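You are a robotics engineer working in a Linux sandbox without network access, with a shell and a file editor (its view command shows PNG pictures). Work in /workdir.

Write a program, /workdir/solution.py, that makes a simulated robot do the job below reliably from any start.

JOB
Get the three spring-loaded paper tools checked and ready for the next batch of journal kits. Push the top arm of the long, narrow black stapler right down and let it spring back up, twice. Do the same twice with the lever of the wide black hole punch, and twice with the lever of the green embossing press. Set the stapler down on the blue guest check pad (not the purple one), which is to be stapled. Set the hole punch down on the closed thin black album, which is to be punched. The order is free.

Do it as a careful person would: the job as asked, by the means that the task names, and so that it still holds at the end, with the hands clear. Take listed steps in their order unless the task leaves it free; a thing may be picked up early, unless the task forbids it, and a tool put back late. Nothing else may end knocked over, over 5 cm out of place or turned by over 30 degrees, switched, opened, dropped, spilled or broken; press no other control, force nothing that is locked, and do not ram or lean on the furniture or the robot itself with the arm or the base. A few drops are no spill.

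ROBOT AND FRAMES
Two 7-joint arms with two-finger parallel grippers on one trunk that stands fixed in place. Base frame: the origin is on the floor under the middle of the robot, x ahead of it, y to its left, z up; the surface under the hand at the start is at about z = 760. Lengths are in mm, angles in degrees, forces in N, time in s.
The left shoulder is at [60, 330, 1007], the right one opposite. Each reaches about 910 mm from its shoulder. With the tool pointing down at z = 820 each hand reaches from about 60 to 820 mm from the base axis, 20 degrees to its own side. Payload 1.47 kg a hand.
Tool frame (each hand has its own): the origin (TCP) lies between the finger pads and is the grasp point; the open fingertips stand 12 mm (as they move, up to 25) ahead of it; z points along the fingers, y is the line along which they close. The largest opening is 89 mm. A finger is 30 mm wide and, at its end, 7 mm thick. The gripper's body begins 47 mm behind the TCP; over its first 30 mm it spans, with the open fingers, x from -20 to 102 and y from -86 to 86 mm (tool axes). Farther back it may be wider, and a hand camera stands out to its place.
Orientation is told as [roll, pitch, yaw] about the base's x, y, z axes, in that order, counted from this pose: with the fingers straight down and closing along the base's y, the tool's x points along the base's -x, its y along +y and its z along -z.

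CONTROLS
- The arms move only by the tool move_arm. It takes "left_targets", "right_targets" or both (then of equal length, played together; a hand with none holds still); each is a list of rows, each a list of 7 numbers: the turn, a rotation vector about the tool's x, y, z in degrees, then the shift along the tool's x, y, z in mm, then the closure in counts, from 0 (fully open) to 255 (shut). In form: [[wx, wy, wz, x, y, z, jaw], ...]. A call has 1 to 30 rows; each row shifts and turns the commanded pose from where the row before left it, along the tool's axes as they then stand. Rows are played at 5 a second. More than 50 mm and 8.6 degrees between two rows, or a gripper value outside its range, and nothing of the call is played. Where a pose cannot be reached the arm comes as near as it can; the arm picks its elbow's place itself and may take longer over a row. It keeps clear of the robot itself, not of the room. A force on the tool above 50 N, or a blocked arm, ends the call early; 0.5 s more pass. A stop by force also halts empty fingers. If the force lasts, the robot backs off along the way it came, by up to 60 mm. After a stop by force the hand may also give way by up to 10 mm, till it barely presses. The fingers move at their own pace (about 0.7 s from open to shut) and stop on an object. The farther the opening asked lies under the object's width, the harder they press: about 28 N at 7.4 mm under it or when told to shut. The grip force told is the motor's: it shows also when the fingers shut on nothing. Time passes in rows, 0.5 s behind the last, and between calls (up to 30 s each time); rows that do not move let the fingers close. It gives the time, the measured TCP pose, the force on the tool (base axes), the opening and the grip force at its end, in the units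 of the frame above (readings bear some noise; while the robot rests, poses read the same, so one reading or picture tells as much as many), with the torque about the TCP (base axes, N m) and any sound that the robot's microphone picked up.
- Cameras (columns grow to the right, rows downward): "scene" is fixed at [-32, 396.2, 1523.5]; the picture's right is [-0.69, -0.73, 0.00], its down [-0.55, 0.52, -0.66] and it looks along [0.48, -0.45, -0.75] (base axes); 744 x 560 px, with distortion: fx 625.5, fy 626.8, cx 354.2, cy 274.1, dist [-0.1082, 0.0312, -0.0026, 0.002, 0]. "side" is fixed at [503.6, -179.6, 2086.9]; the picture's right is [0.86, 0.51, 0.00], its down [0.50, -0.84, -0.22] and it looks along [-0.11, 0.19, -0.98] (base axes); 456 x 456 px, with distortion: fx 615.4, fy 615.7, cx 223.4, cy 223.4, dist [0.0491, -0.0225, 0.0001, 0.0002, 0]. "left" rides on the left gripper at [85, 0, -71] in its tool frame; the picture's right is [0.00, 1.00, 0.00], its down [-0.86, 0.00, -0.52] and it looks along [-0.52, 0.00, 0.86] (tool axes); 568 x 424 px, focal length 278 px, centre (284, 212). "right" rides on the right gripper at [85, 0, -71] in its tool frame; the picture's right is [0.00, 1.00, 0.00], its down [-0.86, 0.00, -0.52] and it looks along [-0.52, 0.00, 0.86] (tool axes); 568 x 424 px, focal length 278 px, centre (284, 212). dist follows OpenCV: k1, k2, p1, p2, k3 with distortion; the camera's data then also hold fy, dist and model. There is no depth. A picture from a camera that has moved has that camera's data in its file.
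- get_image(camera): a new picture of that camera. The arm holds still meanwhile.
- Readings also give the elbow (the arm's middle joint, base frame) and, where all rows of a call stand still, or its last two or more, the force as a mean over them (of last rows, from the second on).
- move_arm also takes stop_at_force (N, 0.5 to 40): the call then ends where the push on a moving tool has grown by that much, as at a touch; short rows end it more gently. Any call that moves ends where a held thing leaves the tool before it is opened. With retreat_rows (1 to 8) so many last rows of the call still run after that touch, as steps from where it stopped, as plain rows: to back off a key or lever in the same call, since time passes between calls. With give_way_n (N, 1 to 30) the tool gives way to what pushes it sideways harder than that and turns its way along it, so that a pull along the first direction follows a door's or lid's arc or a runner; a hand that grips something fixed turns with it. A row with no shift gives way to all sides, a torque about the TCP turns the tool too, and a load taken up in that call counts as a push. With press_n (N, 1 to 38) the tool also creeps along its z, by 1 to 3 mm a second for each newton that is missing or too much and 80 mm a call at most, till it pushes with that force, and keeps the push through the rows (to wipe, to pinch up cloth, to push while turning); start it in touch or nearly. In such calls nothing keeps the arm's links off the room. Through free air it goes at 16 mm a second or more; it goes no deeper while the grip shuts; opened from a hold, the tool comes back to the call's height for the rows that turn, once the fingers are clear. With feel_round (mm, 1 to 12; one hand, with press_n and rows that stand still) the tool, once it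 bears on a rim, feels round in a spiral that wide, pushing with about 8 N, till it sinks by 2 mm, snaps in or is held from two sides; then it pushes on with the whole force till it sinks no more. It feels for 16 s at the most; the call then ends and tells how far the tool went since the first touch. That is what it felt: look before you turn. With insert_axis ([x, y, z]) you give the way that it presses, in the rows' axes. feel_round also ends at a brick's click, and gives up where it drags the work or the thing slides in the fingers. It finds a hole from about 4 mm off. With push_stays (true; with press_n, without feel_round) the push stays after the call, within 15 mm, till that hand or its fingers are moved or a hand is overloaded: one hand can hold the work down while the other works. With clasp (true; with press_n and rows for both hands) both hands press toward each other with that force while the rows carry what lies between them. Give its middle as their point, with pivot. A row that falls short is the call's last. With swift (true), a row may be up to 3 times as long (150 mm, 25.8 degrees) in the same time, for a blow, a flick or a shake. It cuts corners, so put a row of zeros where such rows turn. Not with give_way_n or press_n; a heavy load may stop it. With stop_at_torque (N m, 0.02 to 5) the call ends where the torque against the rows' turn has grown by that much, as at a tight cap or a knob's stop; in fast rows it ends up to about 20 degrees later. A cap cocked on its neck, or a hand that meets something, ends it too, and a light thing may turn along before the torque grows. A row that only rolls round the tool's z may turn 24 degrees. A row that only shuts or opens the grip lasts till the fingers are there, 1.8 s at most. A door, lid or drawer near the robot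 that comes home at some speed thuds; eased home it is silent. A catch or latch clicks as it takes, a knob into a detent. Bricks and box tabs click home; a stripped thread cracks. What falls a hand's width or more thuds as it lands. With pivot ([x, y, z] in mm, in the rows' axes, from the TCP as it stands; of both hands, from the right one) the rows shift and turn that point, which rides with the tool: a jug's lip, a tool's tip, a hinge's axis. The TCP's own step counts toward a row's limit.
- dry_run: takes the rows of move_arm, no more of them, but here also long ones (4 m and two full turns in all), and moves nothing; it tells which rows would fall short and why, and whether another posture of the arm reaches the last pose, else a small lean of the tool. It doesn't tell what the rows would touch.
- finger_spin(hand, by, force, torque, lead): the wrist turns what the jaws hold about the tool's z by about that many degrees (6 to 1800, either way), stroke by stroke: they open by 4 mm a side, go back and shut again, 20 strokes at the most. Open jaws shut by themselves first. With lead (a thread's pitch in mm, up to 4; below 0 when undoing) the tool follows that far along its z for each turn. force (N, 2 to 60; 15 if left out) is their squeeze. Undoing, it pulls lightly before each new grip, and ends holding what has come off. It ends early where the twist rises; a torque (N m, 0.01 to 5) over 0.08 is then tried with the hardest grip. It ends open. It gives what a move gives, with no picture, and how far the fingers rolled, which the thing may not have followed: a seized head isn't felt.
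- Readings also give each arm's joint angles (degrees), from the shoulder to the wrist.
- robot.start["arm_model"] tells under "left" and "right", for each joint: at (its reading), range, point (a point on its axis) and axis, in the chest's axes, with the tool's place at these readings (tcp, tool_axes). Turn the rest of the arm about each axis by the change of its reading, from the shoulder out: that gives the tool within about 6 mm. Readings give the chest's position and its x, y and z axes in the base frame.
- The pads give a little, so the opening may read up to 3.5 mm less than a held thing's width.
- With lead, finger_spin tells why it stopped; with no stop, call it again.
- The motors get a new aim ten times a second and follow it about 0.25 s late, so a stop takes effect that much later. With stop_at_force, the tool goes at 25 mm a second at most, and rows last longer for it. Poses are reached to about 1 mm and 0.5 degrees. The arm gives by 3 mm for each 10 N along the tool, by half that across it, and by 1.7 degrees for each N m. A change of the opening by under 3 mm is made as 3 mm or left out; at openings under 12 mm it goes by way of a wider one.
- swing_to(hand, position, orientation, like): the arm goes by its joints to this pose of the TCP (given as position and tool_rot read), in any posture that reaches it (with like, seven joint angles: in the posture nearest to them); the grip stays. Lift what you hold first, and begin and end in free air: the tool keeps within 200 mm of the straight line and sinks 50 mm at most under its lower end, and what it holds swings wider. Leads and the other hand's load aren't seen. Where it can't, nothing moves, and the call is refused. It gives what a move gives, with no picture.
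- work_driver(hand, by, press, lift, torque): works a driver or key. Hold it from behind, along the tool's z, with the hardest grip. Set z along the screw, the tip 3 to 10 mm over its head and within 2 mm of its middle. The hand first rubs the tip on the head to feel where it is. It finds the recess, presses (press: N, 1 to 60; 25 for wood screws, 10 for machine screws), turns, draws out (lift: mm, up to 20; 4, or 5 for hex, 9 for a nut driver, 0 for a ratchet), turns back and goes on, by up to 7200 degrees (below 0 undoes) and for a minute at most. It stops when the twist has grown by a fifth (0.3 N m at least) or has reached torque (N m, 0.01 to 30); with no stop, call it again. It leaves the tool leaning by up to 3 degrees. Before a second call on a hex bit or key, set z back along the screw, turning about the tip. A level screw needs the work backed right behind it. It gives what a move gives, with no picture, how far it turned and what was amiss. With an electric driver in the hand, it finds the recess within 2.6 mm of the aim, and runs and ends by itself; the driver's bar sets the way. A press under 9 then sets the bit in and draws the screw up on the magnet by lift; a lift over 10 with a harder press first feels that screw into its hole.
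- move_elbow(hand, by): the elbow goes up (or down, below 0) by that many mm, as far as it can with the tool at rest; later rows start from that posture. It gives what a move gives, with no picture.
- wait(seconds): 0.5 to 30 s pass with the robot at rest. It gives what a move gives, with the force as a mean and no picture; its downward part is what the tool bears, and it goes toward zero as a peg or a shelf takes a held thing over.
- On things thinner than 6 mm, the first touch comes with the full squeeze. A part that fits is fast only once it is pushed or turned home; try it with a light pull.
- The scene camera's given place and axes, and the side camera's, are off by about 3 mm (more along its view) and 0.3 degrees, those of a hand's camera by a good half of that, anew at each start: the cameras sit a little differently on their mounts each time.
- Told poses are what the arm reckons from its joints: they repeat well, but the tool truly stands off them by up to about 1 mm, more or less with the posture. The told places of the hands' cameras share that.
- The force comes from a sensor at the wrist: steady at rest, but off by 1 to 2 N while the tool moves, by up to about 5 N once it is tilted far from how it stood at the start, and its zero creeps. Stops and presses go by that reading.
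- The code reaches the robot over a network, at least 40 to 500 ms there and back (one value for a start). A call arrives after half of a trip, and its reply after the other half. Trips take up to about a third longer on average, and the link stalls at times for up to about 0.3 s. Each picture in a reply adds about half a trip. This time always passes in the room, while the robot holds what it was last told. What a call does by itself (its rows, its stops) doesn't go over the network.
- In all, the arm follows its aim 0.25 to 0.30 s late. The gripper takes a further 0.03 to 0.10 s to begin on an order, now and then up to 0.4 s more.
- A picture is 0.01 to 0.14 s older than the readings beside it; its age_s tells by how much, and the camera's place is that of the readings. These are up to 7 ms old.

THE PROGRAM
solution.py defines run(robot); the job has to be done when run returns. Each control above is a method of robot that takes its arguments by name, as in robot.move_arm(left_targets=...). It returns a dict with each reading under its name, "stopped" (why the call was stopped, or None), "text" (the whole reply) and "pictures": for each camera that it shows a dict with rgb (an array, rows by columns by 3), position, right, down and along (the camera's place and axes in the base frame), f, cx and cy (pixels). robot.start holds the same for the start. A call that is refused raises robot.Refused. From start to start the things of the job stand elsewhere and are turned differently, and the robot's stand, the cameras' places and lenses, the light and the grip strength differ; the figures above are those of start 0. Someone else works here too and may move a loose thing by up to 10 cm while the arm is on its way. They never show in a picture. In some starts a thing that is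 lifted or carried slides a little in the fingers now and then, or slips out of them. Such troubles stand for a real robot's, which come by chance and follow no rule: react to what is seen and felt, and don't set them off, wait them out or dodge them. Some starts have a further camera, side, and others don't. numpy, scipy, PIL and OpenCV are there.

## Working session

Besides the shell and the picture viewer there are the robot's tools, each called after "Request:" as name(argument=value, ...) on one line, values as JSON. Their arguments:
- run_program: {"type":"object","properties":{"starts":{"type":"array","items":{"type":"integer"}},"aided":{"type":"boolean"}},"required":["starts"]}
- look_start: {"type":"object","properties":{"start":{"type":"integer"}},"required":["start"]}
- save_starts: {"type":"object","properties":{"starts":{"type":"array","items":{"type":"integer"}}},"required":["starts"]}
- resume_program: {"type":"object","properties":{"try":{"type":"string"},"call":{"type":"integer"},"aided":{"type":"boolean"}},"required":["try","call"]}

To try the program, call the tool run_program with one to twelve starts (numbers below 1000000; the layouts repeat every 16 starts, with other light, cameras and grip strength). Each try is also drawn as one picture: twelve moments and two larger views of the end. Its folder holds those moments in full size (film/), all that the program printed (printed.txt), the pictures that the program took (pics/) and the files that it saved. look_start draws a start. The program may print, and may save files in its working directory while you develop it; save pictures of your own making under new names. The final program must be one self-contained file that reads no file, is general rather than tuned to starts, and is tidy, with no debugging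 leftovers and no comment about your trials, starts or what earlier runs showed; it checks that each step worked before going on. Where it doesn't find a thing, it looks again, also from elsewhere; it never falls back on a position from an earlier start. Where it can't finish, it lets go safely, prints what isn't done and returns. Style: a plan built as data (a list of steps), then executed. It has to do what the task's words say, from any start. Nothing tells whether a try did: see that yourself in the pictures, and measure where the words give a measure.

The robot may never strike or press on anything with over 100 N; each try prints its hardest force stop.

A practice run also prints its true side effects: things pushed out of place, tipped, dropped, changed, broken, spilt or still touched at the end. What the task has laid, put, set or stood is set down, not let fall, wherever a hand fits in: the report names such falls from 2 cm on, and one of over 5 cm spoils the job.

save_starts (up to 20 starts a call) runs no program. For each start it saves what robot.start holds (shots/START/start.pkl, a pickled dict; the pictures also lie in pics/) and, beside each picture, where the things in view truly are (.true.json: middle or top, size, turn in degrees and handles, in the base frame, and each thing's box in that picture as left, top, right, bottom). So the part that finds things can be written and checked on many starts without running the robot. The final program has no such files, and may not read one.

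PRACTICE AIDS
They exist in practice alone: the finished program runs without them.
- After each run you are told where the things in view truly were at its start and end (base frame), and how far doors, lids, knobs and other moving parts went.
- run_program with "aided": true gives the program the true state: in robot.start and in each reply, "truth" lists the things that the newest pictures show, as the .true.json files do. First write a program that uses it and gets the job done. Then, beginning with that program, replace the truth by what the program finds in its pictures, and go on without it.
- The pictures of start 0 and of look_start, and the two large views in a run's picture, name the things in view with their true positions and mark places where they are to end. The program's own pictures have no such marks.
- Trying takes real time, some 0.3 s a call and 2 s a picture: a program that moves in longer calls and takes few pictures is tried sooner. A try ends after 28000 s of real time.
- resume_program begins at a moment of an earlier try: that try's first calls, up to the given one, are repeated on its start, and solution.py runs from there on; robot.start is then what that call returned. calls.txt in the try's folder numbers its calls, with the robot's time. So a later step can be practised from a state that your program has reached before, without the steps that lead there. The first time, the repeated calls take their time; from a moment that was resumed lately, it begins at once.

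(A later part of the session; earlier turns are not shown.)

Request:
run_program(starts=[43,45,46,47,48,49,50,51,52,53,54,55], aided=true)

```text
start 43: the program ran to its end; ended at 306 s after 166 calls; force stops 0; side effects: none; picture: runs/014_start43/film.png
truly, at the start (base frame, mm): stapler arm middle [413.0, 377.0, 801.0], turned to -0.0 degrees (shut 0.0, open 9.0); hole punch lever middle [455.0, -29.0, 818.0], turned to -0.0 degrees (shut 0.0, open 16.0); embossing press lever middle [418.0, -230.0, 808.0], turned to -13.0 degrees (shut -13.0, open 0.0); stapler middle [412.0, 378.0, 776.0], turned -35.0 degrees; guest check pad middle [680.0, 53.0, 771.0], turned -126.0 degrees; hole punch middle [465.0, -28.0, 779.0], turned -83.0 degrees; black album middle [626.0, -84.0, 766.0], turned 88.0 degrees; embossing press middle [435.0, -230.0, 781.0], turned -90.0 degrees; black album cover middle [626.0, -81.0, 771.0], turned to -0.0 degrees (shut 0.0, open 178.0)
truly, at the end (base frame, mm): stapler arm middle [685.0, 51.0, 815.0], turned to -0.0 degrees (shut 0.0, open 9.0); hole punch lever middle [619.0, -83.0, 830.0], turned to -0.0 degrees (shut 0.0, open 16.0); embossing press lever middle [418.0, -230.0, 808.0], turned to -13.0 degrees (shut -13.0, open 0.0); stapler middle [684.0, 52.0, 790.0], turned -36.0 degrees; guest check pad middle [680.0, 53.0, 770.0], turned -126.0 degrees; hole punch middle [629.0, -83.0, 791.0], turned -92.0 degrees; black album middle [626.0, -84.0, 766.0], turned 88.0 degrees; embossing press middle [435.0, -230.0, 781.0], turned -90.0 degrees; framed journal card middle [625.0, -430.0, 760.0], turned -2.0 degrees
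truly, parts that move: stapler arm turns from 0 (shut) to 9 (open) degrees: -0 at the start, -0 to 9 on the way, -0 at the end; hole punch lever turns from 0 (shut) to 16 (open) degrees: -0 at the start, -0 to 16 on the way, -0 at the end; embossing press lever turns from -13 (shut) to 0 (open) degrees: -13 at the start, -13 to 0 on the way, -13 at the end; black album cover turns from 0 (shut) to 178 (open) degrees: -0 at the start, -0 to -0 on the way, -0 at the end; top check of the blue pad turns from 0 (shut) to 170 (open) degrees: -0 at the start, -0 to -0 on the way, -0 at the end; top check of the purple pad turns from 0 (shut) to 170 (open) degrees: -0 at the start, -0 to -0 on the way, -0 at the end
set the stapler on the blue guest check pad: the stapler does not hang free

start 45: the program ran to its end; ended at 378 s after 191 calls; force stops 0; side effects: none; picture: runs/014_start45/film.png
truly, at the start (base frame, mm): stapler arm middle [509.0, 139.0, 801.0], turned to -0.0 degrees (shut 0.0, open 9.0); hole punch lever middle [445.0, -52.0, 818.0], turned to -0.0 degrees (shut 0.0, open 16.0); embossing press lever middle [518.0, -230.0, 808.0], turned to -13.0 degrees (shut -13.0, open 0.0); stapler middle [510.0, 138.0, 776.0], turned 140.0 degrees; guest check pad middle [780.0, 53.0, 771.0], turned -126.0 degrees; hole punch middle [441.0, -42.0, 779.0], turned 22.0 degrees; black album middle [726.0, -84.0, 766.0], turned 88.0 degrees; embossing press middle [535.0, -230.0, 781.0], turned -90.0 degrees
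truly, at the end (base frame, mm): stapler arm middle [776.0, 55.0, 815.0], turned to -0.0 degrees (shut 0.0, open 9.0); hole punch lever middle [723.0, -91.0, 830.0], turned to -0.0 degrees (shut 0.0, open 16.0); embossing press lever middle [518.0, -230.0, 808.0], turned to -13.0 degrees (shut -13.0, open 0.0); stapler middle [777.0, 55.0, 790.0], turned 144.0 degrees; guest check pad middle [780.0, 53.0, 770.0], turned -126.0 degrees; hole punch middle [726.0, -82.0, 791.0], turned -17.0 degrees; black album middle [726.0, -84.0, 766.0], turned 88.0 degrees
truly, parts that move: stapler arm turns from 0 (shut) to 9 (open) degrees: -0 at the start, -0 to 9 on the way, -0 at the end; hole punch lever turns from 0 (shut) to 16 (open) degrees: -0 at the start, -0 to 16 on the way, -0 at the end; embossing press lever turns from -13 (shut) to 0 (open) degrees: -13 at the start, -13 to 0 on the way, -13 at the end; top check of the blue pad turns from 0 (shut) to 170 (open) degrees: -0 at the start, -0 to -0 on the way, -0 at the end; top check of the purple pad turns from 0 (shut) to 170 (open) degrees: -0 at the start, -0 to -0 on the way, -0 at the end; black album cover turns from 0 (shut) to 178 (open) degrees: -0 at the start, -0 to -0 on the way, -0 at the end
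set the stapler on the blue guest check pad: the stapler slipped out of the fingers
set the hole punch on the black album: the weight of the hole punch is not felt

start 46: the program ran to its end; ended at 295 s after 157 calls; force stops 0; side effects: none; picture: runs/014_start46/film.png
truly, at the start (base frame, mm): stapler arm middle [521.0, 447.0, 801.0], turned to -0.0 degrees (shut 0.0, open 9.0); hole punch lever middle [533.0, 287.0, 818.0], turned to -0.0 degrees (shut 0.0, open 16.0); embossing press lever middle [518.0, -130.0, 808.0], turned to -13.0 degrees (shut -13.0, open 0.0); stapler middle [520.0, 448.0, 776.0], turned -41.0 degrees; guest check pad middle [780.0, 153.0, 771.0], turned -126.0 degrees; hole punch middle [528.0, 278.0, 779.0], turned 153.0 degrees; black album middle [805.0, -30.0, 766.0], turned 108.0 degrees; embossing press middle [535.0, -130.0, 781.0], turned -90.0 degrees; kraft backing card middle [725.0, -185.0, 760.0], turned -92.0 degrees; black album cover middle [804.0, -27.0, 771.0], turned to -0.0 degrees (shut 0.0, open 178.0); top check of the blue pad middle [775.0, 156.0, 774.0], turned to -0.0 degrees (shut 0.0, open 170.0); top check of the purple pad middle [783.0, 157.0, 767.0], turned to -0.0 degrees (shut 0.0, open 170.0); guest check pad middle [788.0, 155.0, 764.0], turned -115.0 degrees; framed journal card middle [725.0, -330.0, 760.0], turned -2.0 degrees; order card middle [850.0, -185.0, 760.0], turned -88.0 degrees
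truly, at the end (base frame, mm): stapler arm middle [779.0, 155.0, 815.0], turned to -0.0 degrees (shut 0.0, open 9.0); hole punch lever middle [803.0, -20.0, 830.0], turned to -0.0 degrees (shut 0.0, open 16.0); embossing press lever middle [518.0, -130.0, 808.0], turned to -13.0 degrees (shut -13.0, open 0.0); stapler middle [780.0, 155.0, 790.0], turned 145.0 degrees; guest check pad middle [778.0, 154.0, 770.0], turned -126.0 degrees; hole punch middle [806.0, -30.0, 791.0], turned -160.0 degrees; black album middle [805.0, -30.0, 766.0], turned 108.0 degrees
truly, parts that move: stapler arm turns from 0 (shut) to 9 (open) degrees: -0 at the start, -0 to 9 on the way, -0 at the end; hole punch lever turns from 0 (shut) to 16 (open) degrees: -0 at the start, -0 to 16 on the way, -0 at the end; embossing press lever turns from -13 (shut) to 0 (open) degrees: -13 at the start, -13 to 0 on the way, -13 at the end; black album cover turns from 0 (shut) to 178 (open) degrees: -0 at the start, -0 to -0 on the way, -0 at the end; top check of the blue pad turns from 0 (shut) to 170 (open) degrees: -0 at the start, -0 to -0 on the way, -0 at the end; top check of the purple pad turns from 0 (shut) to 170 (open) degrees: -0 at the start, -0 to -0 on the way, -0 at the end; red marbled book cover turns from 0 (shut) to 178 (open) degrees: -0 at the start, -0 to -0 on the way, -0 at the end

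start 47: the program ran to its end; ended at 295 s after 141 calls; force stops 0; side effects: none; picture: runs/014_start47/film.png
truly, at the start (base frame, mm): stapler arm middle [392.0, 124.0, 801.0], turned to -0.0 degrees (shut 0.0, open 9.0); hole punch lever middle [402.0, -70.0, 818.0], turned to -0.0 degrees (shut 0.0, open 16.0); embossing press lever middle [368.0, -230.0, 808.0], turned to -13.0 degrees (shut -13.0, open 0.0); stapler middle [391.0, 125.0, 776.0], turned -67.0 degrees; guest check pad middle [630.0, 53.0, 771.0], turned -126.0 degrees; hole punch middle [408.0, -79.0, 779.0], turned -146.0 degrees; black album middle [670.0, -134.0, 766.0], turned 83.0 degrees; embossing press middle [385.0, -230.0, 781.0], turned -90.0 degrees; kraft backing card middle [575.0, -285.0, 760.0], turned -92.0 degrees; black album cover middle [670.0, -131.0, 771.0], turned to -0.0 degrees (shut 0.0, open 178.0); framed journal card middle [575.0, -430.0, 760.0], turned -2.0 degrees; order card middle [700.0, -285.0, 760.0], turned -88.0 degrees; top check of the blue pad middle [625.0, 56.0, 774.0], turned to -0.0 degrees (shut 0.0, open 170.0); sleigh envelope middle [604.0, 276.0, 765.0], turned -113.0 degrees; top check of the purple pad middle [633.0, 57.0, 767.0], turned to -0.0 degrees (shut 0.0, open 170.0); guest check pad middle [638.0, 55.0, 764.0], turned -115.0 degrees
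truly, at the end (base frame, mm): stapler arm middle [632.0, 52.0, 815.0], turned to -0.0 degrees (shut 0.0, open 9.0); hole punch lever middle [659.0, -131.0, 830.0], turned to -0.0 degrees (shut 0.0, open 16.0); embossing press lever middle [368.0, -230.0, 808.0], turned to -13.0 degrees (shut -13.0, open 0.0); stapler middle [631.0, 53.0, 790.0], turned -36.0 degrees; guest check pad middle [631.0, 52.0, 770.0], turned -126.0 degrees; hole punch middle [669.0, -132.0, 791.0], turned -98.0 degrees; black album middle [670.0, -134.0, 766.0], turned 83.0 degrees; framed journal card middle [575.0, -430.0, 760.0], turned -2.0 degrees; embossing press middle [385.0, -230.0, 781.0], turned -90.0 degrees; manila tag card middle [624.0, 416.0, 768.0], turned -80.0 degrees; grey receipt card middle [624.0, 363.0, 769.0], turned -92.0 degrees; kraft backing card middle [575.0, -285.0, 760.0], turned -92.0 degrees
truly, parts that move: stapler arm turns from 0 (shut) to 9 (open) degrees: -0 at the start, -0 to 9 on the way, -0 at the end; hole punch lever turns from 0 (shut) to 16 (open) degrees: -0 at the start, -0 to 16 on the way, -0 at the end; embossing press lever turns from -13 (shut) to 0 (open) degrees: -13 at the start, -13 to 0 on the way, -13 at the end; black album cover turns from 0 (shut) to 178 (open) degrees: -0 at the start, -0 to -0 on the way, -0 at the end; top check of the blue pad turns from 0 (shut) to 170 (open) degrees: -0 at the start, -0 to -0 on the way, -0 at the end; top check of the purple pad turns from 0 (shut) to 170 (open) degrees: -0 at the start, -0 to -0 on the way, -0 at the end; red marbled book cover turns from 0 (shut) to 178 (open) degrees: -0 at the start, -0 to -0 on the way, -0 at the end

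start 48: the program ran to its end; ended at 273 s after 147 calls; force stops 0; side effects: none; picture: runs/014_start48/film.png
truly, at the start (base frame, mm): stapler arm middle [367.0, 240.0, 801.0], turned to -0.0 degrees (shut 0.0, open 9.0); hole punch lever middle [331.0, 59.0, 818.0], turned to -0.0 degrees (shut 0.0, open 16.0); embossing press lever middle [368.0, -230.0, 808.0], turned to -13.0 degrees (shut -13.0, open 0.0); stapler middle [368.0, 241.0, 776.0], turned -138.0 degrees; guest check pad middle [630.0, 53.0, 771.0], turned -126.0 degrees; hole punch middle [321.0, 62.0, 779.0], turned 73.0 degrees; black album middle [576.0, -84.0, 766.0], turned 88.0 degrees; embossing press middle [385.0, -230.0, 781.0], turned -90.0 degrees; black album cover middle [576.0, -81.0, 771.0], turned to -0.0 degrees (shut 0.0, open 178.0)
truly, at the end (base frame, mm): stapler arm middle [629.0, 54.0, 815.0], turned to -0.0 degrees (shut 0.0, open 9.0); hole punch lever middle [574.0, -74.0, 830.0], turned to -0.0 degrees (shut 0.0, open 16.0); embossing press lever middle [368.0, -230.0, 808.0], turned to -13.0 degrees (shut -13.0, open 0.0); stapler middle [628.0, 55.0, 790.0], turned -36.0 degrees; guest check pad middle [630.0, 53.0, 770.0], turned -126.0 degrees; hole punch middle [575.0, -84.0, 791.0], turned -179.0 degrees; black album middle [576.0, -84.0, 766.0], turned 88.0 degrees; framed journal card middle [575.0, -430.0, 760.0], turned -2.0 degrees; embossing press middle [385.0, -230.0, 781.0], turned -90.0 degrees; manila tag card middle [624.0, 416.0, 768.0], turned -80.0 degrees; grey receipt card middle [624.0, 363.0, 769.0], turned -92.0 degrees; kraft backing card middle [575.0, -285.0, 760.0], turned -92.0 degrees
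truly, parts that move: stapler arm turns from 0 (shut) to 9 (open) degrees: -0 at the start, -0 to 9 on the way, -0 at the end; hole punch lever turns from 0 (shut) to 16 (open) degrees: -0 at the start, -0 to 16 on the way, -0 at the end; embossing press lever turns from -13 (shut) to 0 (open) degrees: -13 at the start, -13 to 0 on the way, -13 at the end; black album cover turns from 0 (shut) to 178 (open) degrees: -0 at the start, -0 to -0 on the way, -0 at the end; top check of the blue pad turns from 0 (shut) to 170 (open) degrees: -0 at the start, -0 to -0 on the way, -0 at the end; top check of the purple pad turns from 0 (shut) to 170 (open) degrees: -0 at the start, -0 to -0 on the way, -0 at the end

start 49: the program ran to its end; ended at 359 s after 174 calls; force stops 0; side effects: none; picture: runs/014_start49/film.png
truly, at the start (base frame, mm): stapler arm middle [635.0, 114.0, 801.0], turned to -0.0 degrees (shut 0.0, open 9.0); hole punch lever middle [487.0, -198.0, 818.0], turned to -0.0 degrees (shut 0.0, open 16.0); embossing press lever middle [567.0, -330.0, 808.0], turned to -13.0 degrees (shut -13.0, open 0.0); stapler middle [636.0, 114.0, 776.0], turned 156.0 degrees; guest check pad middle [830.0, -47.0, 771.0], turned -126.0 degrees; hole punch middle [497.0, -195.0, 779.0], turned -73.0 degrees; black album middle [776.0, -184.0, 766.0], turned 88.0 degrees
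truly, at the end (base frame, mm): stapler arm middle [831.0, -43.0, 815.0], turned to -0.0 degrees (shut 0.0, open 9.0); hole punch lever middle [771.0, -182.0, 830.0], turned to -0.0 degrees (shut 0.0, open 16.0); embossing press lever middle [568.0, -330.0, 808.0], turned to -13.0 degrees (shut -13.0, open 0.0); stapler middle [832.0, -43.0, 790.0], turned 145.0 degrees; guest check pad middle [829.0, -46.0, 770.0], turned -126.0 degrees; hole punch middle [781.0, -183.0, 791.0], turned -93.0 degrees; black album middle [776.0, -184.0, 766.0], turned 88.0 degrees; embossing press middle [585.0, -330.0, 781.0], turned -90.0 degrees
truly, parts that move: stapler arm turns from 0 (shut) to 9 (open) degrees: -0 at the start, -0 to 9 on the way, -0 at the end; hole punch lever turns from 0 (shut) to 16 (open) degrees: -0 at the start, -0 to 16 on the way, -0 at the end; embossing press lever turns from -13 (shut) to 0 (open) degrees: -13 at the start, -13 to 0 on the way, -13 at the end; top check of the blue pad turns from 0 (shut) to 170 (open) degrees: -0 at the start, -0 to -0 on the way, -0 at the end; top check of the purple pad turns from 0 (shut) to 170 (open) degrees: -0 at the start, -0 to -0 on the way, -0 at the end; black album cover turns from 0 (shut) to 178 (open) degrees: -0 at the start, -0 to -0 on the way, -0 at the end
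set the hole punch on the black album: the right hand was stopped: stopped in row 2 (right hand): the force on the tool changed by as much as was asked; the commanded pose now lies on the row's line, as far along as the tool got
set the hole punch on the black album: the right hand was stopped: stopped in row 2 (right hand): the force on the tool changed by as much as was asked; the commanded pose now lies on the row's line, as far along as the tool got

start 50: the program ran to its end; ended at 400 s after 205 calls; force stops 0; side effects: album black was pushed out of place; picture: runs/014_start50/film.png
truly, at the start (base frame, mm): stapler arm middle [358.0, 225.0, 801.0], turned to -0.0 degrees (shut 0.0, open 9.0); hole punch lever middle [354.0, 63.0, 818.0], turned to -0.0 degrees (shut 0.0, open 16.0); embossing press lever middle [418.0, -180.0, 808.0], turned to -13.0 degrees (shut -13.0, open 0.0); stapler middle [359.0, 226.0, 776.0], turned -126.0 degrees; guest check pad middle [680.0, 103.0, 771.0], turned -126.0 degrees; hole punch middle [352.0, 73.0, 779.0], turned 10.0 degrees; black album middle [812.0, -72.0, 766.0], turned -79.0 degrees; embossing press middle [435.0, -180.0, 781.0], turned -90.0 degrees; sleigh envelope middle [654.0, 326.0, 765.0], turned -113.0 degrees; top check of the blue pad middle [675.0, 106.0, 774.0], turned to -0.0 degrees (shut 0.0, open 170.0); top check of the purple pad middle [683.0, 107.0, 767.0], turned to -0.0 degrees (shut 0.0, open 170.0); guest check pad middle [688.0, 105.0, 764.0], turned -115.0 degrees; teddy bear envelope middle [693.0, 318.0, 766.0], turned -113.0 degrees; cactus envelope middle [728.0, 305.0, 766.0], turned -114.0 degrees; grey receipt card middle [674.0, 413.0, 769.0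], turned -92.0 degrees; coffee dyed paper middle [740.0, 253.0, 763.0], turned -90.0 degrees
truly, at the end (base frame, mm): stapler arm middle [679.0, 104.0, 815.0], turned to -0.0 degrees (shut 0.0, open 9.0); hole punch lever middle [882.0, -86.0, 830.0], turned to -0.0 degrees (shut 0.0, open 16.0); embossing press lever middle [418.0, -180.0, 808.0], turned to -13.0 degrees (shut -13.0, open 0.0); stapler middle [678.0, 105.0, 790.0], turned -34.0 degrees; guest check pad middle [680.0, 103.0, 770.0], turned -125.0 degrees; hole punch middle [892.0, -85.0, 791.0], turned -83.0 degrees; black album middle [896.0, -87.0, 766.0], turned -84.0 degrees; framed journal card middle [625.0, -380.0, 760.0], turned -2.0 degrees
truly, parts that move: stapler arm turns from 0 (shut) to 9 (open) degrees: -0 at the start, -0 to 9 on the way, -0 at the end; hole punch lever turns from 0 (shut) to 16 (open) degrees: -0 at the start, -0 to 16 on the way, -0 at the end; embossing press lever turns from -13 (shut) to 0 (open) degrees: -13 at the start, -13 to 0 on the way, -13 at the end; top check of the blue pad turns from 0 (shut) to 170 (open) degrees: -0 at the start, -0 to -0 on the way, -0 at the end; top check of the purple pad turns from 0 (shut) to 170 (open) degrees: -0 at the start, -0 to -0 on the way, -0 at the end; black album cover turns from 0 (shut) to 178 (open) degrees: -0 at the start, -0 to -0 on the way, -0 at the end; red marbled book cover turns from 0 (shut) to 178 (open) degrees: -0 at the start, -0 to -0 on the way, -0 at the end; blue ink pad lid turns from 0 (shut) to 180 (open) degrees: 180 at the start, 180 to 180 on the way, 180 at the end
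set the hole punch on the black album: the hole punch touches something on its way
set the hole punch on the black album: the hole punch is not to be seen from nearby

start 51: the program ran to its end; ended at 359 s after 150 calls; force stops 0; side effects: none; picture: runs/014_start51/film.png
truly, at the start (base frame, mm): stapler arm middle [621.0, 62.0, 801.0], turned to -0.0 degrees (shut 0.0, open 9.0); hole punch lever middle [475.0, -71.0, 818.0], turned to -0.0 degrees (shut 0.0, open 16.0); embossing press lever middle [568.0, -230.0, 808.0], turned to -13.0 degrees (shut -13.0, open 0.0); stapler middle [622.0, 61.0, 776.0], turned 132.0 degrees; guest check pad middle [830.0, 53.0, 771.0], turned -126.0 degrees; hole punch middle [472.0, -81.0, 779.0], turned 165.0 degrees; black album middle [879.0, -123.0, 766.0], turned 79.0 degrees; embossing press middle [585.0, -230.0, 781.0], turned -90.0 degrees
truly, at the end (base frame, mm): stapler arm middle [826.0, 51.0, 815.0], turned to -0.0 degrees (shut 0.0, open 9.0); hole punch lever middle [869.0, -117.0, 830.0], turned to -0.0 degrees (shut 0.0, open 16.0); embossing press lever middle [568.0, -230.0, 808.0], turned to -13.0 degrees (shut -13.0, open 0.0); stapler middle [828.0, 51.0, 789.0], turned 144.0 degrees; guest check pad middle [830.0, 53.0, 770.0], turned -126.0 degrees; hole punch middle [879.0, -121.0, 791.0], turned -113.0 degrees; black album middle [879.0, -123.0, 766.0], turned 79.0 degrees
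truly, parts that move: stapler arm turns from 0 (shut) to 9 (open) degrees: -0 at the start, -0 to 9 on the way, -0 at the end; hole punch lever turns from 0 (shut) to 16 (open) degrees: -0 at the start, -0 to 16 on the way, -0 at the end; embossing press lever turns from -13 (shut) to 0 (open) degrees: -13 at the start, -13 to 0 on the way, -13 at the end; top check of the blue pad turns from 0 (shut) to 170 (open) degrees: -0 at the start, -0 to -0 on the way, -0 at the end; top check of the purple pad turns from 0 (shut) to 170 (open) degrees: -0 at the start, -0 to -0 on the way, -0 at the end; black album cover turns from 0 (shut) to 178 (open) degrees: -0 at the start, -0 to -0 on the way, -0 at the end; red marbled book cover turns from 0 (shut) to 178 (open) degrees: -0 at the start, -0 to -0 on the way, -0 at the end

start 52: the program ran to its end; ended at 284 s after 144 calls; force stops 0; side effects: none; picture: runs/014_start52/film.png
truly, at the start (base frame, mm): stapler arm middle [325.0, 113.0, 801.0], turned to -0.0 degrees (shut 0.0, open 9.0); hole punch lever middle [397.0, -59.0, 818.0], turned to -0.0 degrees (shut 0.0, open 16.0); embossing press lever middle [418.0, -230.0, 808.0], turned to -13.0 degrees (shut -13.0, open 0.0); stapler middle [324.0, 112.0, 776.0], turned 35.0 degrees; guest check pad middle [680.0, 53.0, 771.0], turned -126.0 degrees; hole punch middle [400.0, -69.0, 779.0], turned -166.0 degrees; black album middle [626.0, -84.0, 766.0], turned 88.0 degrees; embossing press middle [435.0, -230.0, 781.0], turned -90.0 degrees; kraft backing card middle [625.0, -285.0, 760.0], turned -92.0 degrees; black album cover middle [626.0, -81.0, 771.0], turned to -0.0 degrees (shut 0.0, open 178.0); framed journal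 card middle [625.0, -430.0, 760.0], turned -2.0 degrees
truly, at the end (base frame, mm): stapler arm middle [679.0, 57.0, 815.0], turned to -0.0 degrees (shut 0.0, open 9.0); hole punch lever middle [621.0, -84.0, 830.0], turned to -0.0 degrees (shut 0.0, open 16.0); embossing press lever middle [418.0, -230.0, 808.0], turned to -13.0 degrees (shut -13.0, open 0.0); stapler middle [680.0, 57.0, 790.0], turned 144.0 degrees; guest check pad middle [679.0, 54.0, 770.0], turned -126.0 degrees; hole punch middle [632.0, -84.0, 791.0], turned -93.0 degrees; black album middle [626.0, -84.0, 766.0], turned 88.0 degrees; embossing press middle [435.0, -230.0, 781.0], turned -90.0 degrees; framed journal card middle [625.0, -430.0, 760.0], turned -2.0 degrees
truly, parts that move: stapler arm turns from 0 (shut) to 9 (open) degrees: -0 at the start, -0 to 9 on the way, -0 at the end; hole punch lever turns from 0 (shut) to 16 (open) degrees: -0 at the start, -0 to 16 on the way, -0 at the end; embossing press lever turns from -13 (shut) to 0 (open) degrees: -13 at the start, -13 to 0 on the way, -13 at the end; black album cover turns from 0 (shut) to 178 (open) degrees: -0 at the start, -0 to -0 on the way, -0 at the end; top check of the blue pad turns from 0 (shut) to 170 (open) degrees: -0 at the start, -0 to -0 on the way, -0 at the end; top check of the purple pad turns from 0 (shut) to 170 (open) degrees: -0 at the start, -0 to -0 on the way, -0 at the end

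start 53: the program ran to its end; ended at 357 s after 190 calls; force stops 0; side effects: none; picture: runs/014_start53/film.png
truly, at the start (base frame, mm): stapler arm middle [340.0, 270.0, 801.0], turned to -0.0 degrees (shut 0.0, open 9.0); hole punch lever middle [426.0, -19.0, 818.0], turned to -0.0 degrees (shut 0.0, open 16.0); embossing press lever middle [417.0, -330.0, 808.0], turned to -13.0 degrees (shut -13.0, open 0.0); stapler middle [339.0, 269.0, 776.0], turned 28.0 degrees; guest check pad middle [680.0, -47.0, 771.0], turned -126.0 degrees; hole punch middle [422.0, -28.0, 779.0], turned 155.0 degrees; black album middle [637.0, -216.0, 766.0], turned 87.0 degrees; embossing press middle [435.0, -330.0, 781.0], turned -90.0 degrees; black album cover middle [637.0, -213.0, 771.0], turned to -0.0 degrees (shut 0.0, open 178.0); kraft backing card middle [625.0, -385.0, 760.0], turned -92.0 degrees; sleigh envelope middle [654.0, 176.0, 765.0], turned -113.0 degrees; top check of the blue pad middle [675.0, -44.0, 774.0], turned to -0.0 degrees (shut 0.0, open 170.0); top check of the purple pad middle [683.0, -43.0, 767.0], turned to -0.0 degrees (shut 0.0, open 170.0); teddy bear envelope middle [693.0, 168.0, 766.0], turned -113.0 degrees; guest check pad middle [688.0, -45.0, 764.0], turned -115.0 degrees; grey receipt card middle [674.0, 263.0, 769.0], turned -92.0 degrees
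truly, at the end (base frame, mm): stapler arm middle [683.0, -42.0, 815.0], turned to -0.0 degrees (shut 0.0, open 9.0); hole punch lever middle [641.0, -204.0, 830.0], turned to -0.0 degrees (shut 0.0, open 16.0); embossing press lever middle [418.0, -330.0, 808.0], turned to -13.0 degrees (shut -13.0, open 0.0); stapler middle [684.0, -43.0, 790.0], turned 145.0 degrees; guest check pad middle [678.0, -46.0, 770.0], turned -126.0 degrees; hole punch middle [640.0, -214.0, 791.0], turned 178.0 degrees; black album middle [637.0, -216.0, 766.0], turned 87.0 degrees; embossing press middle [435.0, -330.0, 781.0], turned -90.0 degrees; kraft backing card middle [625.0, -385.0, 760.0], turned -92.0 degrees
truly, parts that move: stapler arm turns from 0 (shut) to 9 (open) degrees: -0 at the start, -0 to 9 on the way, -0 at the end; hole punch lever turns from 0 (shut) to 16 (open) degrees: -0 at the start, -0 to 16 on the way, -0 at the end; embossing press lever turns from -13 (shut) to 0 (open) degrees: -13 at the start, -13 to 0 on the way, -13 at the end; black album cover turns from 0 (shut) to 178 (open) degrees: -0 at the start, -0 to -0 on the way, -0 at the end; top check of the blue pad turns from 0 (shut) to 170 (open) degrees: -0 at the start, -0 to -0 on the way, -0 at the end; top check of the purple pad turns from 0 (shut) to 170 (open) degrees: -0 at the start, -0 to -0 on the way, -0 at the end; red marbled book cover turns from 0 (shut) to 178 (open) degrees: -0 at the start, -0 to -0 on the way, -0 at the end
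set the stapler on the blue guest check pad: the weight of the stapler is not felt
set the stapler on the blue guest check pad: the stapler does not hang free

start 54: the program ran to its end; ended at 306 s after 152 calls; force stops 0; side effects: none; picture: runs/014_start54/film.png
truly, at the start (base frame, mm): stapler arm middle [500.0, 189.0, 801.0], turned to -0.0 degrees (shut 0.0, open 9.0); hole punch lever middle [383.0, 29.0, 818.0], turned to -0.0 degrees (shut 0.0, open 16.0); embossing press lever middle [468.0, -330.0, 808.0], turned to -13.0 degrees (shut -13.0, open 0.0); stapler middle [500.0, 188.0, 776.0], turned 94.0 degrees; guest check pad middle [730.0, -47.0, 771.0], turned -126.0 degrees; hole punch middle [374.0, 33.0, 779.0], turned 66.0 degrees; black album middle [676.0, -184.0, 766.0], turned 88.0 degrees; embossing press middle [485.0, -330.0, 781.0], turned -90.0 degrees
truly, at the end (base frame, mm): stapler arm middle [728.0, -49.0, 815.0], turned to -0.0 degrees (shut 0.0, open 9.0); hole punch lever middle [678.0, -201.0, 830.0], turned to -0.0 degrees (shut 0.0, open 16.0); embossing press lever middle [468.0, -330.0, 808.0], turned to -13.0 degrees (shut -13.0, open 0.0); stapler middle [727.0, -48.0, 790.0], turned -36.0 degrees; guest check pad middle [730.0, -47.0, 770.0], turned -126.0 degrees; hole punch middle [678.0, -191.0, 791.0], turned 0.0 degrees; black album middle [676.0, -184.0, 766.0], turned 88.0 degrees; embossing press middle [485.0, -330.0, 781.0], turned -90.0 degrees
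truly, parts that move: stapler arm turns from 0 (shut) to 9 (open) degrees: -0 at the start, -0 to 9 on the way, -0 at the end; hole punch lever turns from 0 (shut) to 16 (open) degrees: -0 at the start, -0 to 16 on the way, -0 at the end; embossing press lever turns from -13 (shut) to 0 (open) degrees: -13 at the start, -13 to 0 on the way, -13 at the end; top check of the blue pad turns from 0 (shut) to 170 (open) degrees: -0 at the start, -0 to -0 on the way, -0 at the end; top check of the purple pad turns from 0 (shut) to 170 (open) degrees: -0 at the start, -0 to -0 on the way, -0 at the end; black album cover turns from 0 (shut) to 178 (open) degrees: -0 at the start, -0 to -0 on the way, -0 at the end

start 55: the program ran to its end; ended at 272 s after 144 calls; force stops 0; side effects: none; picture: runs/014_start55/film.png
truly, at the start (base frame, mm): stapler arm middle [559.0, 129.0, 801.0], turned to -0.0 degrees (shut 0.0, open 9.0); hole punch lever middle [393.0, 52.0, 818.0], turned to -0.0 degrees (shut 0.0, open 16.0); embossing press lever middle [468.0, -280.0, 808.0], turned to -13.0 degrees (shut -13.0, open 0.0); stapler middle [559.0, 130.0, 776.0], turned -95.0 degrees; guest check pad middle [730.0, 3.0, 771.0], turned -126.0 degrees; hole punch middle [393.0, 42.0, 779.0], turned -178.0 degrees; black album middle [676.0, -134.0, 766.0], turned 88.0 degrees; embossing press middle [485.0, -280.0, 781.0], turned -90.0 degrees; sleigh envelope middle [704.0, 226.0, 765.0], turned -113.0 degrees; grey receipt card middle [724.0, 313.0, 769.0], turned -92.0 degrees; teddy bear envelope middle [743.0, 218.0, 766.0], turned -113.0 degrees
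truly, at the end (base frame, mm): stapler arm middle [726.0, 3.0, 815.0], turned to -0.0 degrees (shut 0.0, open 9.0); hole punch lever middle [678.0, -124.0, 830.0], turned to -0.0 degrees (shut 0.0, open 16.0); embossing press lever middle [468.0, -280.0, 808.0], turned to -13.0 degrees (shut -13.0, open 0.0); stapler middle [725.0, 4.0, 790.0], turned -36.0 degrees; guest check pad middle [730.0, 3.0, 770.0], turned -126.0 degrees; hole punch middle [678.0, -134.0, 791.0], turned 177.0 degrees; black album middle [676.0, -134.0, 766.0], turned 88.0 degrees; embossing press middle [485.0, -280.0, 781.0], turned -90.0 degrees
truly, parts that move: stapler arm turns from 0 (shut) to 9 (open) degrees: -0 at the start, -0 to 9 on the way, -0 at the end; hole punch lever turns from 0 (shut) to 16 (open) degrees: -0 at the start, -0 to 16 on the way, -0 at the end; embossing press lever turns from -13 (shut) to 0 (open) degrees: -13 at the start, -13 to 0 on the way, -13 at the end; top check of the blue pad turns from 0 (shut) to 170 (open) degrees: -0 at the start, -0 to -0 on the way, -0 at the end; top check of the purple pad turns from 0 (shut) to 170 (open) degrees: -0 at the start, -0 to -0 on the way, -0 at the end; black album cover turns from 0 (shut) to 178 (open) degrees: -0 at the start, -0 to -0 on the way, -0 at the end; red marbled book cover turns from 0 (shut) to 178 (open) degrees: -0 at the start, -0 to -0 on the way, -0 at the end
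```

```bash
cd /workdir; grep -n -B26 -A75 "touches something" runs/014_start50/dev.txt | cut -c1-185 | sed 's/stopped in row/STOP/; s/T=\[[^]]*\] //'
```

```text
99-   225.6 move_ r n=3 p=[384.8  -3.3 910.5] F=[-3.9  0.  -0.8] w=32.5   
100-  see#36 hole punc v1 (353,75,760,9) 0.68/0.46 err 1.3,1.6,-2.2
101-   229.7 move_ r n=2 p=[384.4  -3.5 840.2] F=[-4.  0. -1.] w=32.5    | ho [352.  73. 779.] y11 t0 f760
102-  see#37 hole punc v1 (355,72,760,11) 0.81/0.40 err 2.9,-0.5,0.3
103-   233.8 move_ r n=6 p=[355.7  37.8 829.6] F=[-3.9 -0.2 -1.1] w=32.5    | ho [352.  73. 779.] y11 t0 f760
104-   235.6 move_ r n=3 p=[355.8  37.7 828.9] F=[-3.9 -0.1 -1. ] w=9.2    | ho [352.  74. 781.] y11 t1 f761
105-   237.8 move_ r n=4 p=[356.1  38.6 850.7] F=[-4.2 -0.1 -4.9] w=9.2    | ho [352.  75. 803.] y11 t1 f782
106-   240.3 move_ r n=5 p=[372.   27.8 861. ] F=[-4.1 -0.2 -4.9] w=9.2    | ho [370.  65. 813.] y7 t1 f793
107-   243.2 move_ r n=5 p=[404.5   6.  860.7] F=[-4.2 -0.1 -5. ] w=9.2    | ho [408.  43. 813.] y-1 t1 f792
108-   246.1 move_ r n=5 p=[436.2 -13.9 861. ] F=[-4.3 -0.3 -5. ] w=9.2    | ho [444.  22. 813.] y-9 t1 f793
109-   248.9 move_ r n=5 p=[468.6 -33.5 860.7] F=[-4.8 -0.3 -4.3] w=10.8    | ho [483.  14. 794.] y-12 t18 f760
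110-   251.8 move_ r n=5 p=[500.3 -52.2 860.6] F=[-4.4 -0.5 -5.2] w=10.8    | ho [521.  -7. 794.] y-19 t17 f760
111-   254.6 move_ r n=5 p=[533.7 -70.8 860.2] F=[-4.2 -0.7 -5.2] w=10.8    | ho [560. -28. 794.] y-27 t17 f760
112-   257.5 move_ r n=5 p=[570.6 -76.9 860.4] F=[-4.3 -1.  -5.1] w=10.8    | ho [602. -38. 794.] y-34 t17 f760
113-   260.4 move_ r n=5 p=[609.4 -77.1 860.2] F=[-4.3 -1.4 -5.1] w=10.8    | ho [646. -43. 794.] y-42 t17 f760
114-  see#41 black alb v4 (804,-73,760,101) 0.71/0.38 err -7.8,-0.7,-0.2
115-   265.2 move_ r n=5 p=[648.6 -77.5 859.6] F=[-4.  -1.3 -4.6] w=10.8    | ho [689. -47. 793.] y-49 t17 f759
116-   268.1 move_ r n=5 p=[687.7 -77.9 859.4] F=[-4.5 -1.9 -3.5] w=10.8    | ho [731. -52. 793.] y-53 t16 f759
117-   269.8 move_ r n=4 p=[687.7 -78.8 847.8] F=[-4.3 -2.1 -4.4] w=10.0  STOP 2 (right hand): the force on the tool changed by as much as was asked; th
118-   271.3 move_ r n=4 p=[687.7 -78.5 846.9] F=[-5.2 -1.9 -2.3] w=10.0    | ho [739. -48. 786.] y-56 t7 f760
119-   272.9 move_ r n=4 p=[688.  -78.4 845.2] F=[-4.8 -2.2 -2.1] w=10.0    | ho [741. -48. 785.] y-56 t6 f760
120-   274.4 move_ r n=4 p=[687.4 -78.5 843.8] F=[-6.2 -2.5 -0.7] w=10.0    | ho [741. -48. 784.] y-56 t5 f760
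121-   275.9 move_ r n=4 p=[687.5 -78.3 842.5] F=[-7.  -2.8  0.1] w=10.0    | ho [742. -48. 783.] y-56 t5 f760
122-   277.5 move_ r n=4 p=[687.7 -77.8 840.5] F=[-7.2 -2.7  0.1] w=9.6    | ho [743. -47. 782.] y-57 t3 f760
123-   279.4 move_ r n=3 p=[687.9 -78.  840.6] F=[-4.1 -2.  -1.2] w=32.5    | ho [741. -48. 779.] y-56 t0 f760
124-   282.9 move_ r n=2 p=[ 647.1 -130.   853.6] F=[-4.  -1.9 -1.5] w=32.5   
125:set the hole punch on the black album: the hole punch touches something on its way
126-   284.8 move_ r n=6 p=[ 646.3 -130.4  980. ] F=[-4.  -2.  -1.4] w=32.5   
127-   287.1 swing r n=0 p=[ 379.4 -450.2 1129.8] F=[-2.9 -1.2 -1.2] w=32.5 [ -43.  -28.  -12.  133.   54.   93. -110.]  
128-   288.8 move_ r n=3 p=[ 379.6 -450.4 1129.7] F=[-3.  -1.  -1.2] w=88.8   
129-  see#45 black alb v4 (889,-83,760,97) 0.70/0.46 err -7.3,3.7,0.9
130-  see#45 blue gues v4 (686,102,768,-117) 0.81/0.36 err 6.1,-1.1,8.2
131-  see#45 embossing v4 (431,-180,760,-90) 0.63/0.35 err -3.5,0.5,0.4
132-  see#45 hole punc v4 (734,-59,760,-59) 0.57/0.44 err -7.4,-10.8,-2.8
133-  see#45 stapler v4 (677,103,774,-34) 0.71/0.56 err -1.4,-2.0,0.2
134-   297.8 swing r n=0 p=[ 674.9 -119.9  979.8] F=[-3.9 -1.9 -1.3] w=88.8 [ -3.  20.  10. 114. 108.  51. -40.]  
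135-   299.8 move_ r n=3 p=[ 674.8 -119.9  979.7] F=[-3.9 -1.9 -1.2] w=31.6   
136-  see#46 hole punc v1 (740,-55,766,-58) 0.46/0.26 err -1.2,-6.7,-1.9
137-   302.0 move_ r n=3 p=[ 675.5 -119.5  910.2] F=[-3.8 -1.8 -1.4] w=31.6   
138-  see#47 hole punc v1 (745,-54,766,-57) 0.37/0.30 err 3.7,-6.2,-0.7
139-set the hole punch on the black album: the hole punch is not to be seen from nearby
140-   304.1 move_ r n=3 p=[ 674.6 -119.7  980. ] F=[-4.3 -1.7 -1.3] w=31.6   
141-   306.4 swing r n=0 p=[ 379.8 -450.3 1130.1] F=[-3.1 -1.3 -1. ] w=31.6 [ -43.  -27.  -12.  133.   54.   93. -110.]  
142-   308.1 move_ r n=3 p=[ 380.1 -450.2 1129.9] F=[-3.  -1.4 -1.1] w=88.4   
143-  see#51 black alb v4 (889,-83,760,97) 0.74/0.46 err -7.0,3.7,0.9
144-  see#51 blue gues v4 (686,102,768,-117) 0.79/0.38 err 6.1,-1.1,8.2
145-  see#51 embossing v4 (431,-180,760,-90) 0.63/0.35 err -3.5,0.5,0.4
146-  see#51 stapler v4 (677,103,774,-33) 0.70/0.54 err -1.1,-1.7,0.8
147-   316.1 swing l n=0 p=[ 344.8  189.8 1140.6] F=[-0.5  0.   0. ] w=88.8 [ 44. -56.  -1. 144. -29.  66.  49.]  
148-   320.2 swing r n=0 p=[ 345.3 -190.  1140.4] F=[-0.7 -2.   0. ] w=88.4 [ 44. -56.  -1. 144. -29.  65.  50.]  
149-   324.9 swing l n=0 p=[ 380.4  450.2 1130.4] F=[-0.1 -0.5  0.3] w=88.8 [ -44.  -27.  -12.  133.   54.   94. -110.]  
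150-   329.0 swing r n=0 p=[ 380.4 -449.6 1129.9] F=[-2.9 -1.4 -1.3] w=88.4 [ -43.  -27.  -12.  133.   54.   93. -110.]  
151-  see#57 hole punc v6 (739,-49,760,-56) 0.47/0.46 err -2.3,-0.5,-0.5
152-   342.5 swing r n=0 p=[ 682.8 -111.4  980.4] F=[-4.1 -1.8 -1.3] w=88.4 [ -5.  22.  13. 111. 104.  51. 141.]  
153-   344.2 move_ r n=3 p=[ 682.7 -111.6  980.2] F=[-4.  -1.8 -1.3] w=32.0   
154-  see#58 hole punc v1 (738,-53,760,-57) 0.53/0.25 err -2.5,-4.6,-0.8
155-   346.4 move_ r n=3 p=[ 682.8 -113.1  909.6] F=[-4.  -1.6 -1.3] w=32.0   
156-  see#59 hole punc v1 (738,-53,760,-59) 0.43/0.33 err -3.0,-4.6,-3.4
157-   350.5 move_ r n=2 p=[ 682.3 -112.8  839.9] F=[-3.9 -1.6 -1.4] w=32.0    | ho [741. -48. 779.] y-56 t0 f760
158-  see#60 hole punc v1 (738,-53,760,-60) 0.72/0.47 err -2.9,-4.8,-3.5
159-   354.7 move_ r n=6 p=[708.3 -69.1 829.1] F=[-4.1 -1.8 -1.2] w=32.0    | ho [741. -48. 779.] y-56 t0 f760
160-   356.5 move_ r n=3 p=[708.4 -69.1 828. ] F=[-4.  -1.9 -1.3] w=9.6    | ho [741. -48. 779.] y-56 t0 f760
161-   358.7 move_ r n=4 p=[708.2 -69.5 850.2] F=[-4.1 -1.8 -5.1] w=9.6    | ho [742. -48. 801.] y-56 t1 f782
162-   361.1 move_ r n=5 p=[726.2 -72.4 860.2] F=[-4.  -1.9 -5.1] w=9.6    | ho [761. -52. 811.] y-60 t1 f791
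163-  see#64 black alb v4 (889,-83,760,97) 0.73/0.47 err -7.0,4.0,0.6
164-   365.6 move_ r n=5 p=[761.3 -76.8 860. ] F=[-3.9 -2.2 -4.9] w=9.2    | ho [798. -61. 811.] y-66 t0 f791
165-   368.4 move_ r n=5 p=[797.6 -81.9 859.8] F=[-3.8 -2.3 -5. ] w=9.2    | ho [836. -71. 811.] y-73 t1 f791
166-   371.3 move_ r n=5 p=[833.9 -86.9 860.2] F=[-3.5 -2.7 -4.8] w=9.2    | ho [873. -80. 811.] y-80 t0 f791
167-   373.3 move_ r n=4 p=[852.7 -88.6 859.6] F=[-3.5 -2.8 -4.6] w=9.2    | ho [892. -84. 811.] y-83 t1 f791
168-  see#68 black alb v4 (888,-92,760,94) 0.78/0.43 err -8.1,-5.0,-2.5
169-   377.2 move_ r n=4 p=[853.  -89.1 843.8] F=[-3.5 -2.9 -4.6] w=9.2    | ho [892. -85. 795.] y-83 t1 f775
170-   378.7 move_ r n=4 p=[852.7 -89.1 841.8] F=[-3.5 -2.9 -4.5] w=9.2    | ho [892. -85. 793.] y-83 t1 f773
171-   380.3 move_ r n=4 p=[852.7 -89.1 840.7] F=[-3.5 -2.7 -4.2] w=9.2    | ho [892. -85. 792.] y-83 t1 f772
172-   381.8 move_ r n=4 p=[852.7 -88.9 840.1] F=[-3.2 -2.4 -0.7] w=9.6    | ho [892. -85. 791.] y-83 t0 f772
173-   383.4 move_ r n=4 p=[852.9 -88.7 839.3] F=[-4.  -2.7  1.8] w=9.6    | ho [892. -85. 791.] y-83 t0 f772
174-   385.7 move_ r n=3 p=[852.6 -88.9 840. ] F=[-3.6 -2.8 -0.6] w=32.0    | ho [892. -85. 791.] y-83 t0 f772
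175-   389.2 move_ r n=2 p=[ 797.5 -123.8  852.6] F=[-3.4 -2.9 -0.8] w=32.0   
176-   391.1 move_ r n=6 p=[ 797.3 -124.2  978.9] F=[-3.4 -2.9 -1.3] w=32.0   
177-   396.7 swing r n=0 p=[ 380.  -449.6 1129.8] F=[-2.9 -1.3 -1.2] w=32.0 [ -43.  -28.  -13.  133.   54.   93. -110.]  
178-   398.4 move_ r n=3 p=[ 380.1 -449.8 1129.5] F=[-3.1 -1.3 -1.2] w=88.8   
179-  see#72 black alb v4 (891,-100,760,96) 0.87/0.61 err -5.0,-13.2,-0.2
180-  see#72 blue gues v4 (686,102,768,-117) 0.81/0.35 err 6.1,-1.1,8.2
181-  see#72 embossing v4 (431,-180,760,-90) 0.63/0.35 err -3.5,0.5,0.4
182-  see#72 hole punc v4 (896,-88,772,-81) 0.44/0.32 err 3.7,-3.3,1.6
183-  see#72 stapler v4 (677,103,774,-33) 0.72/0.54 err -1.1,-1.7,0.8
184-done: work the lever of the stapler 2 times
185-done: work the lever of the hole punch 2 times
186-done: work the lever of the embossing press 2 times
187-done: set the stapler on the blue guest check pad
188-done: set the hole punch on the black album
```

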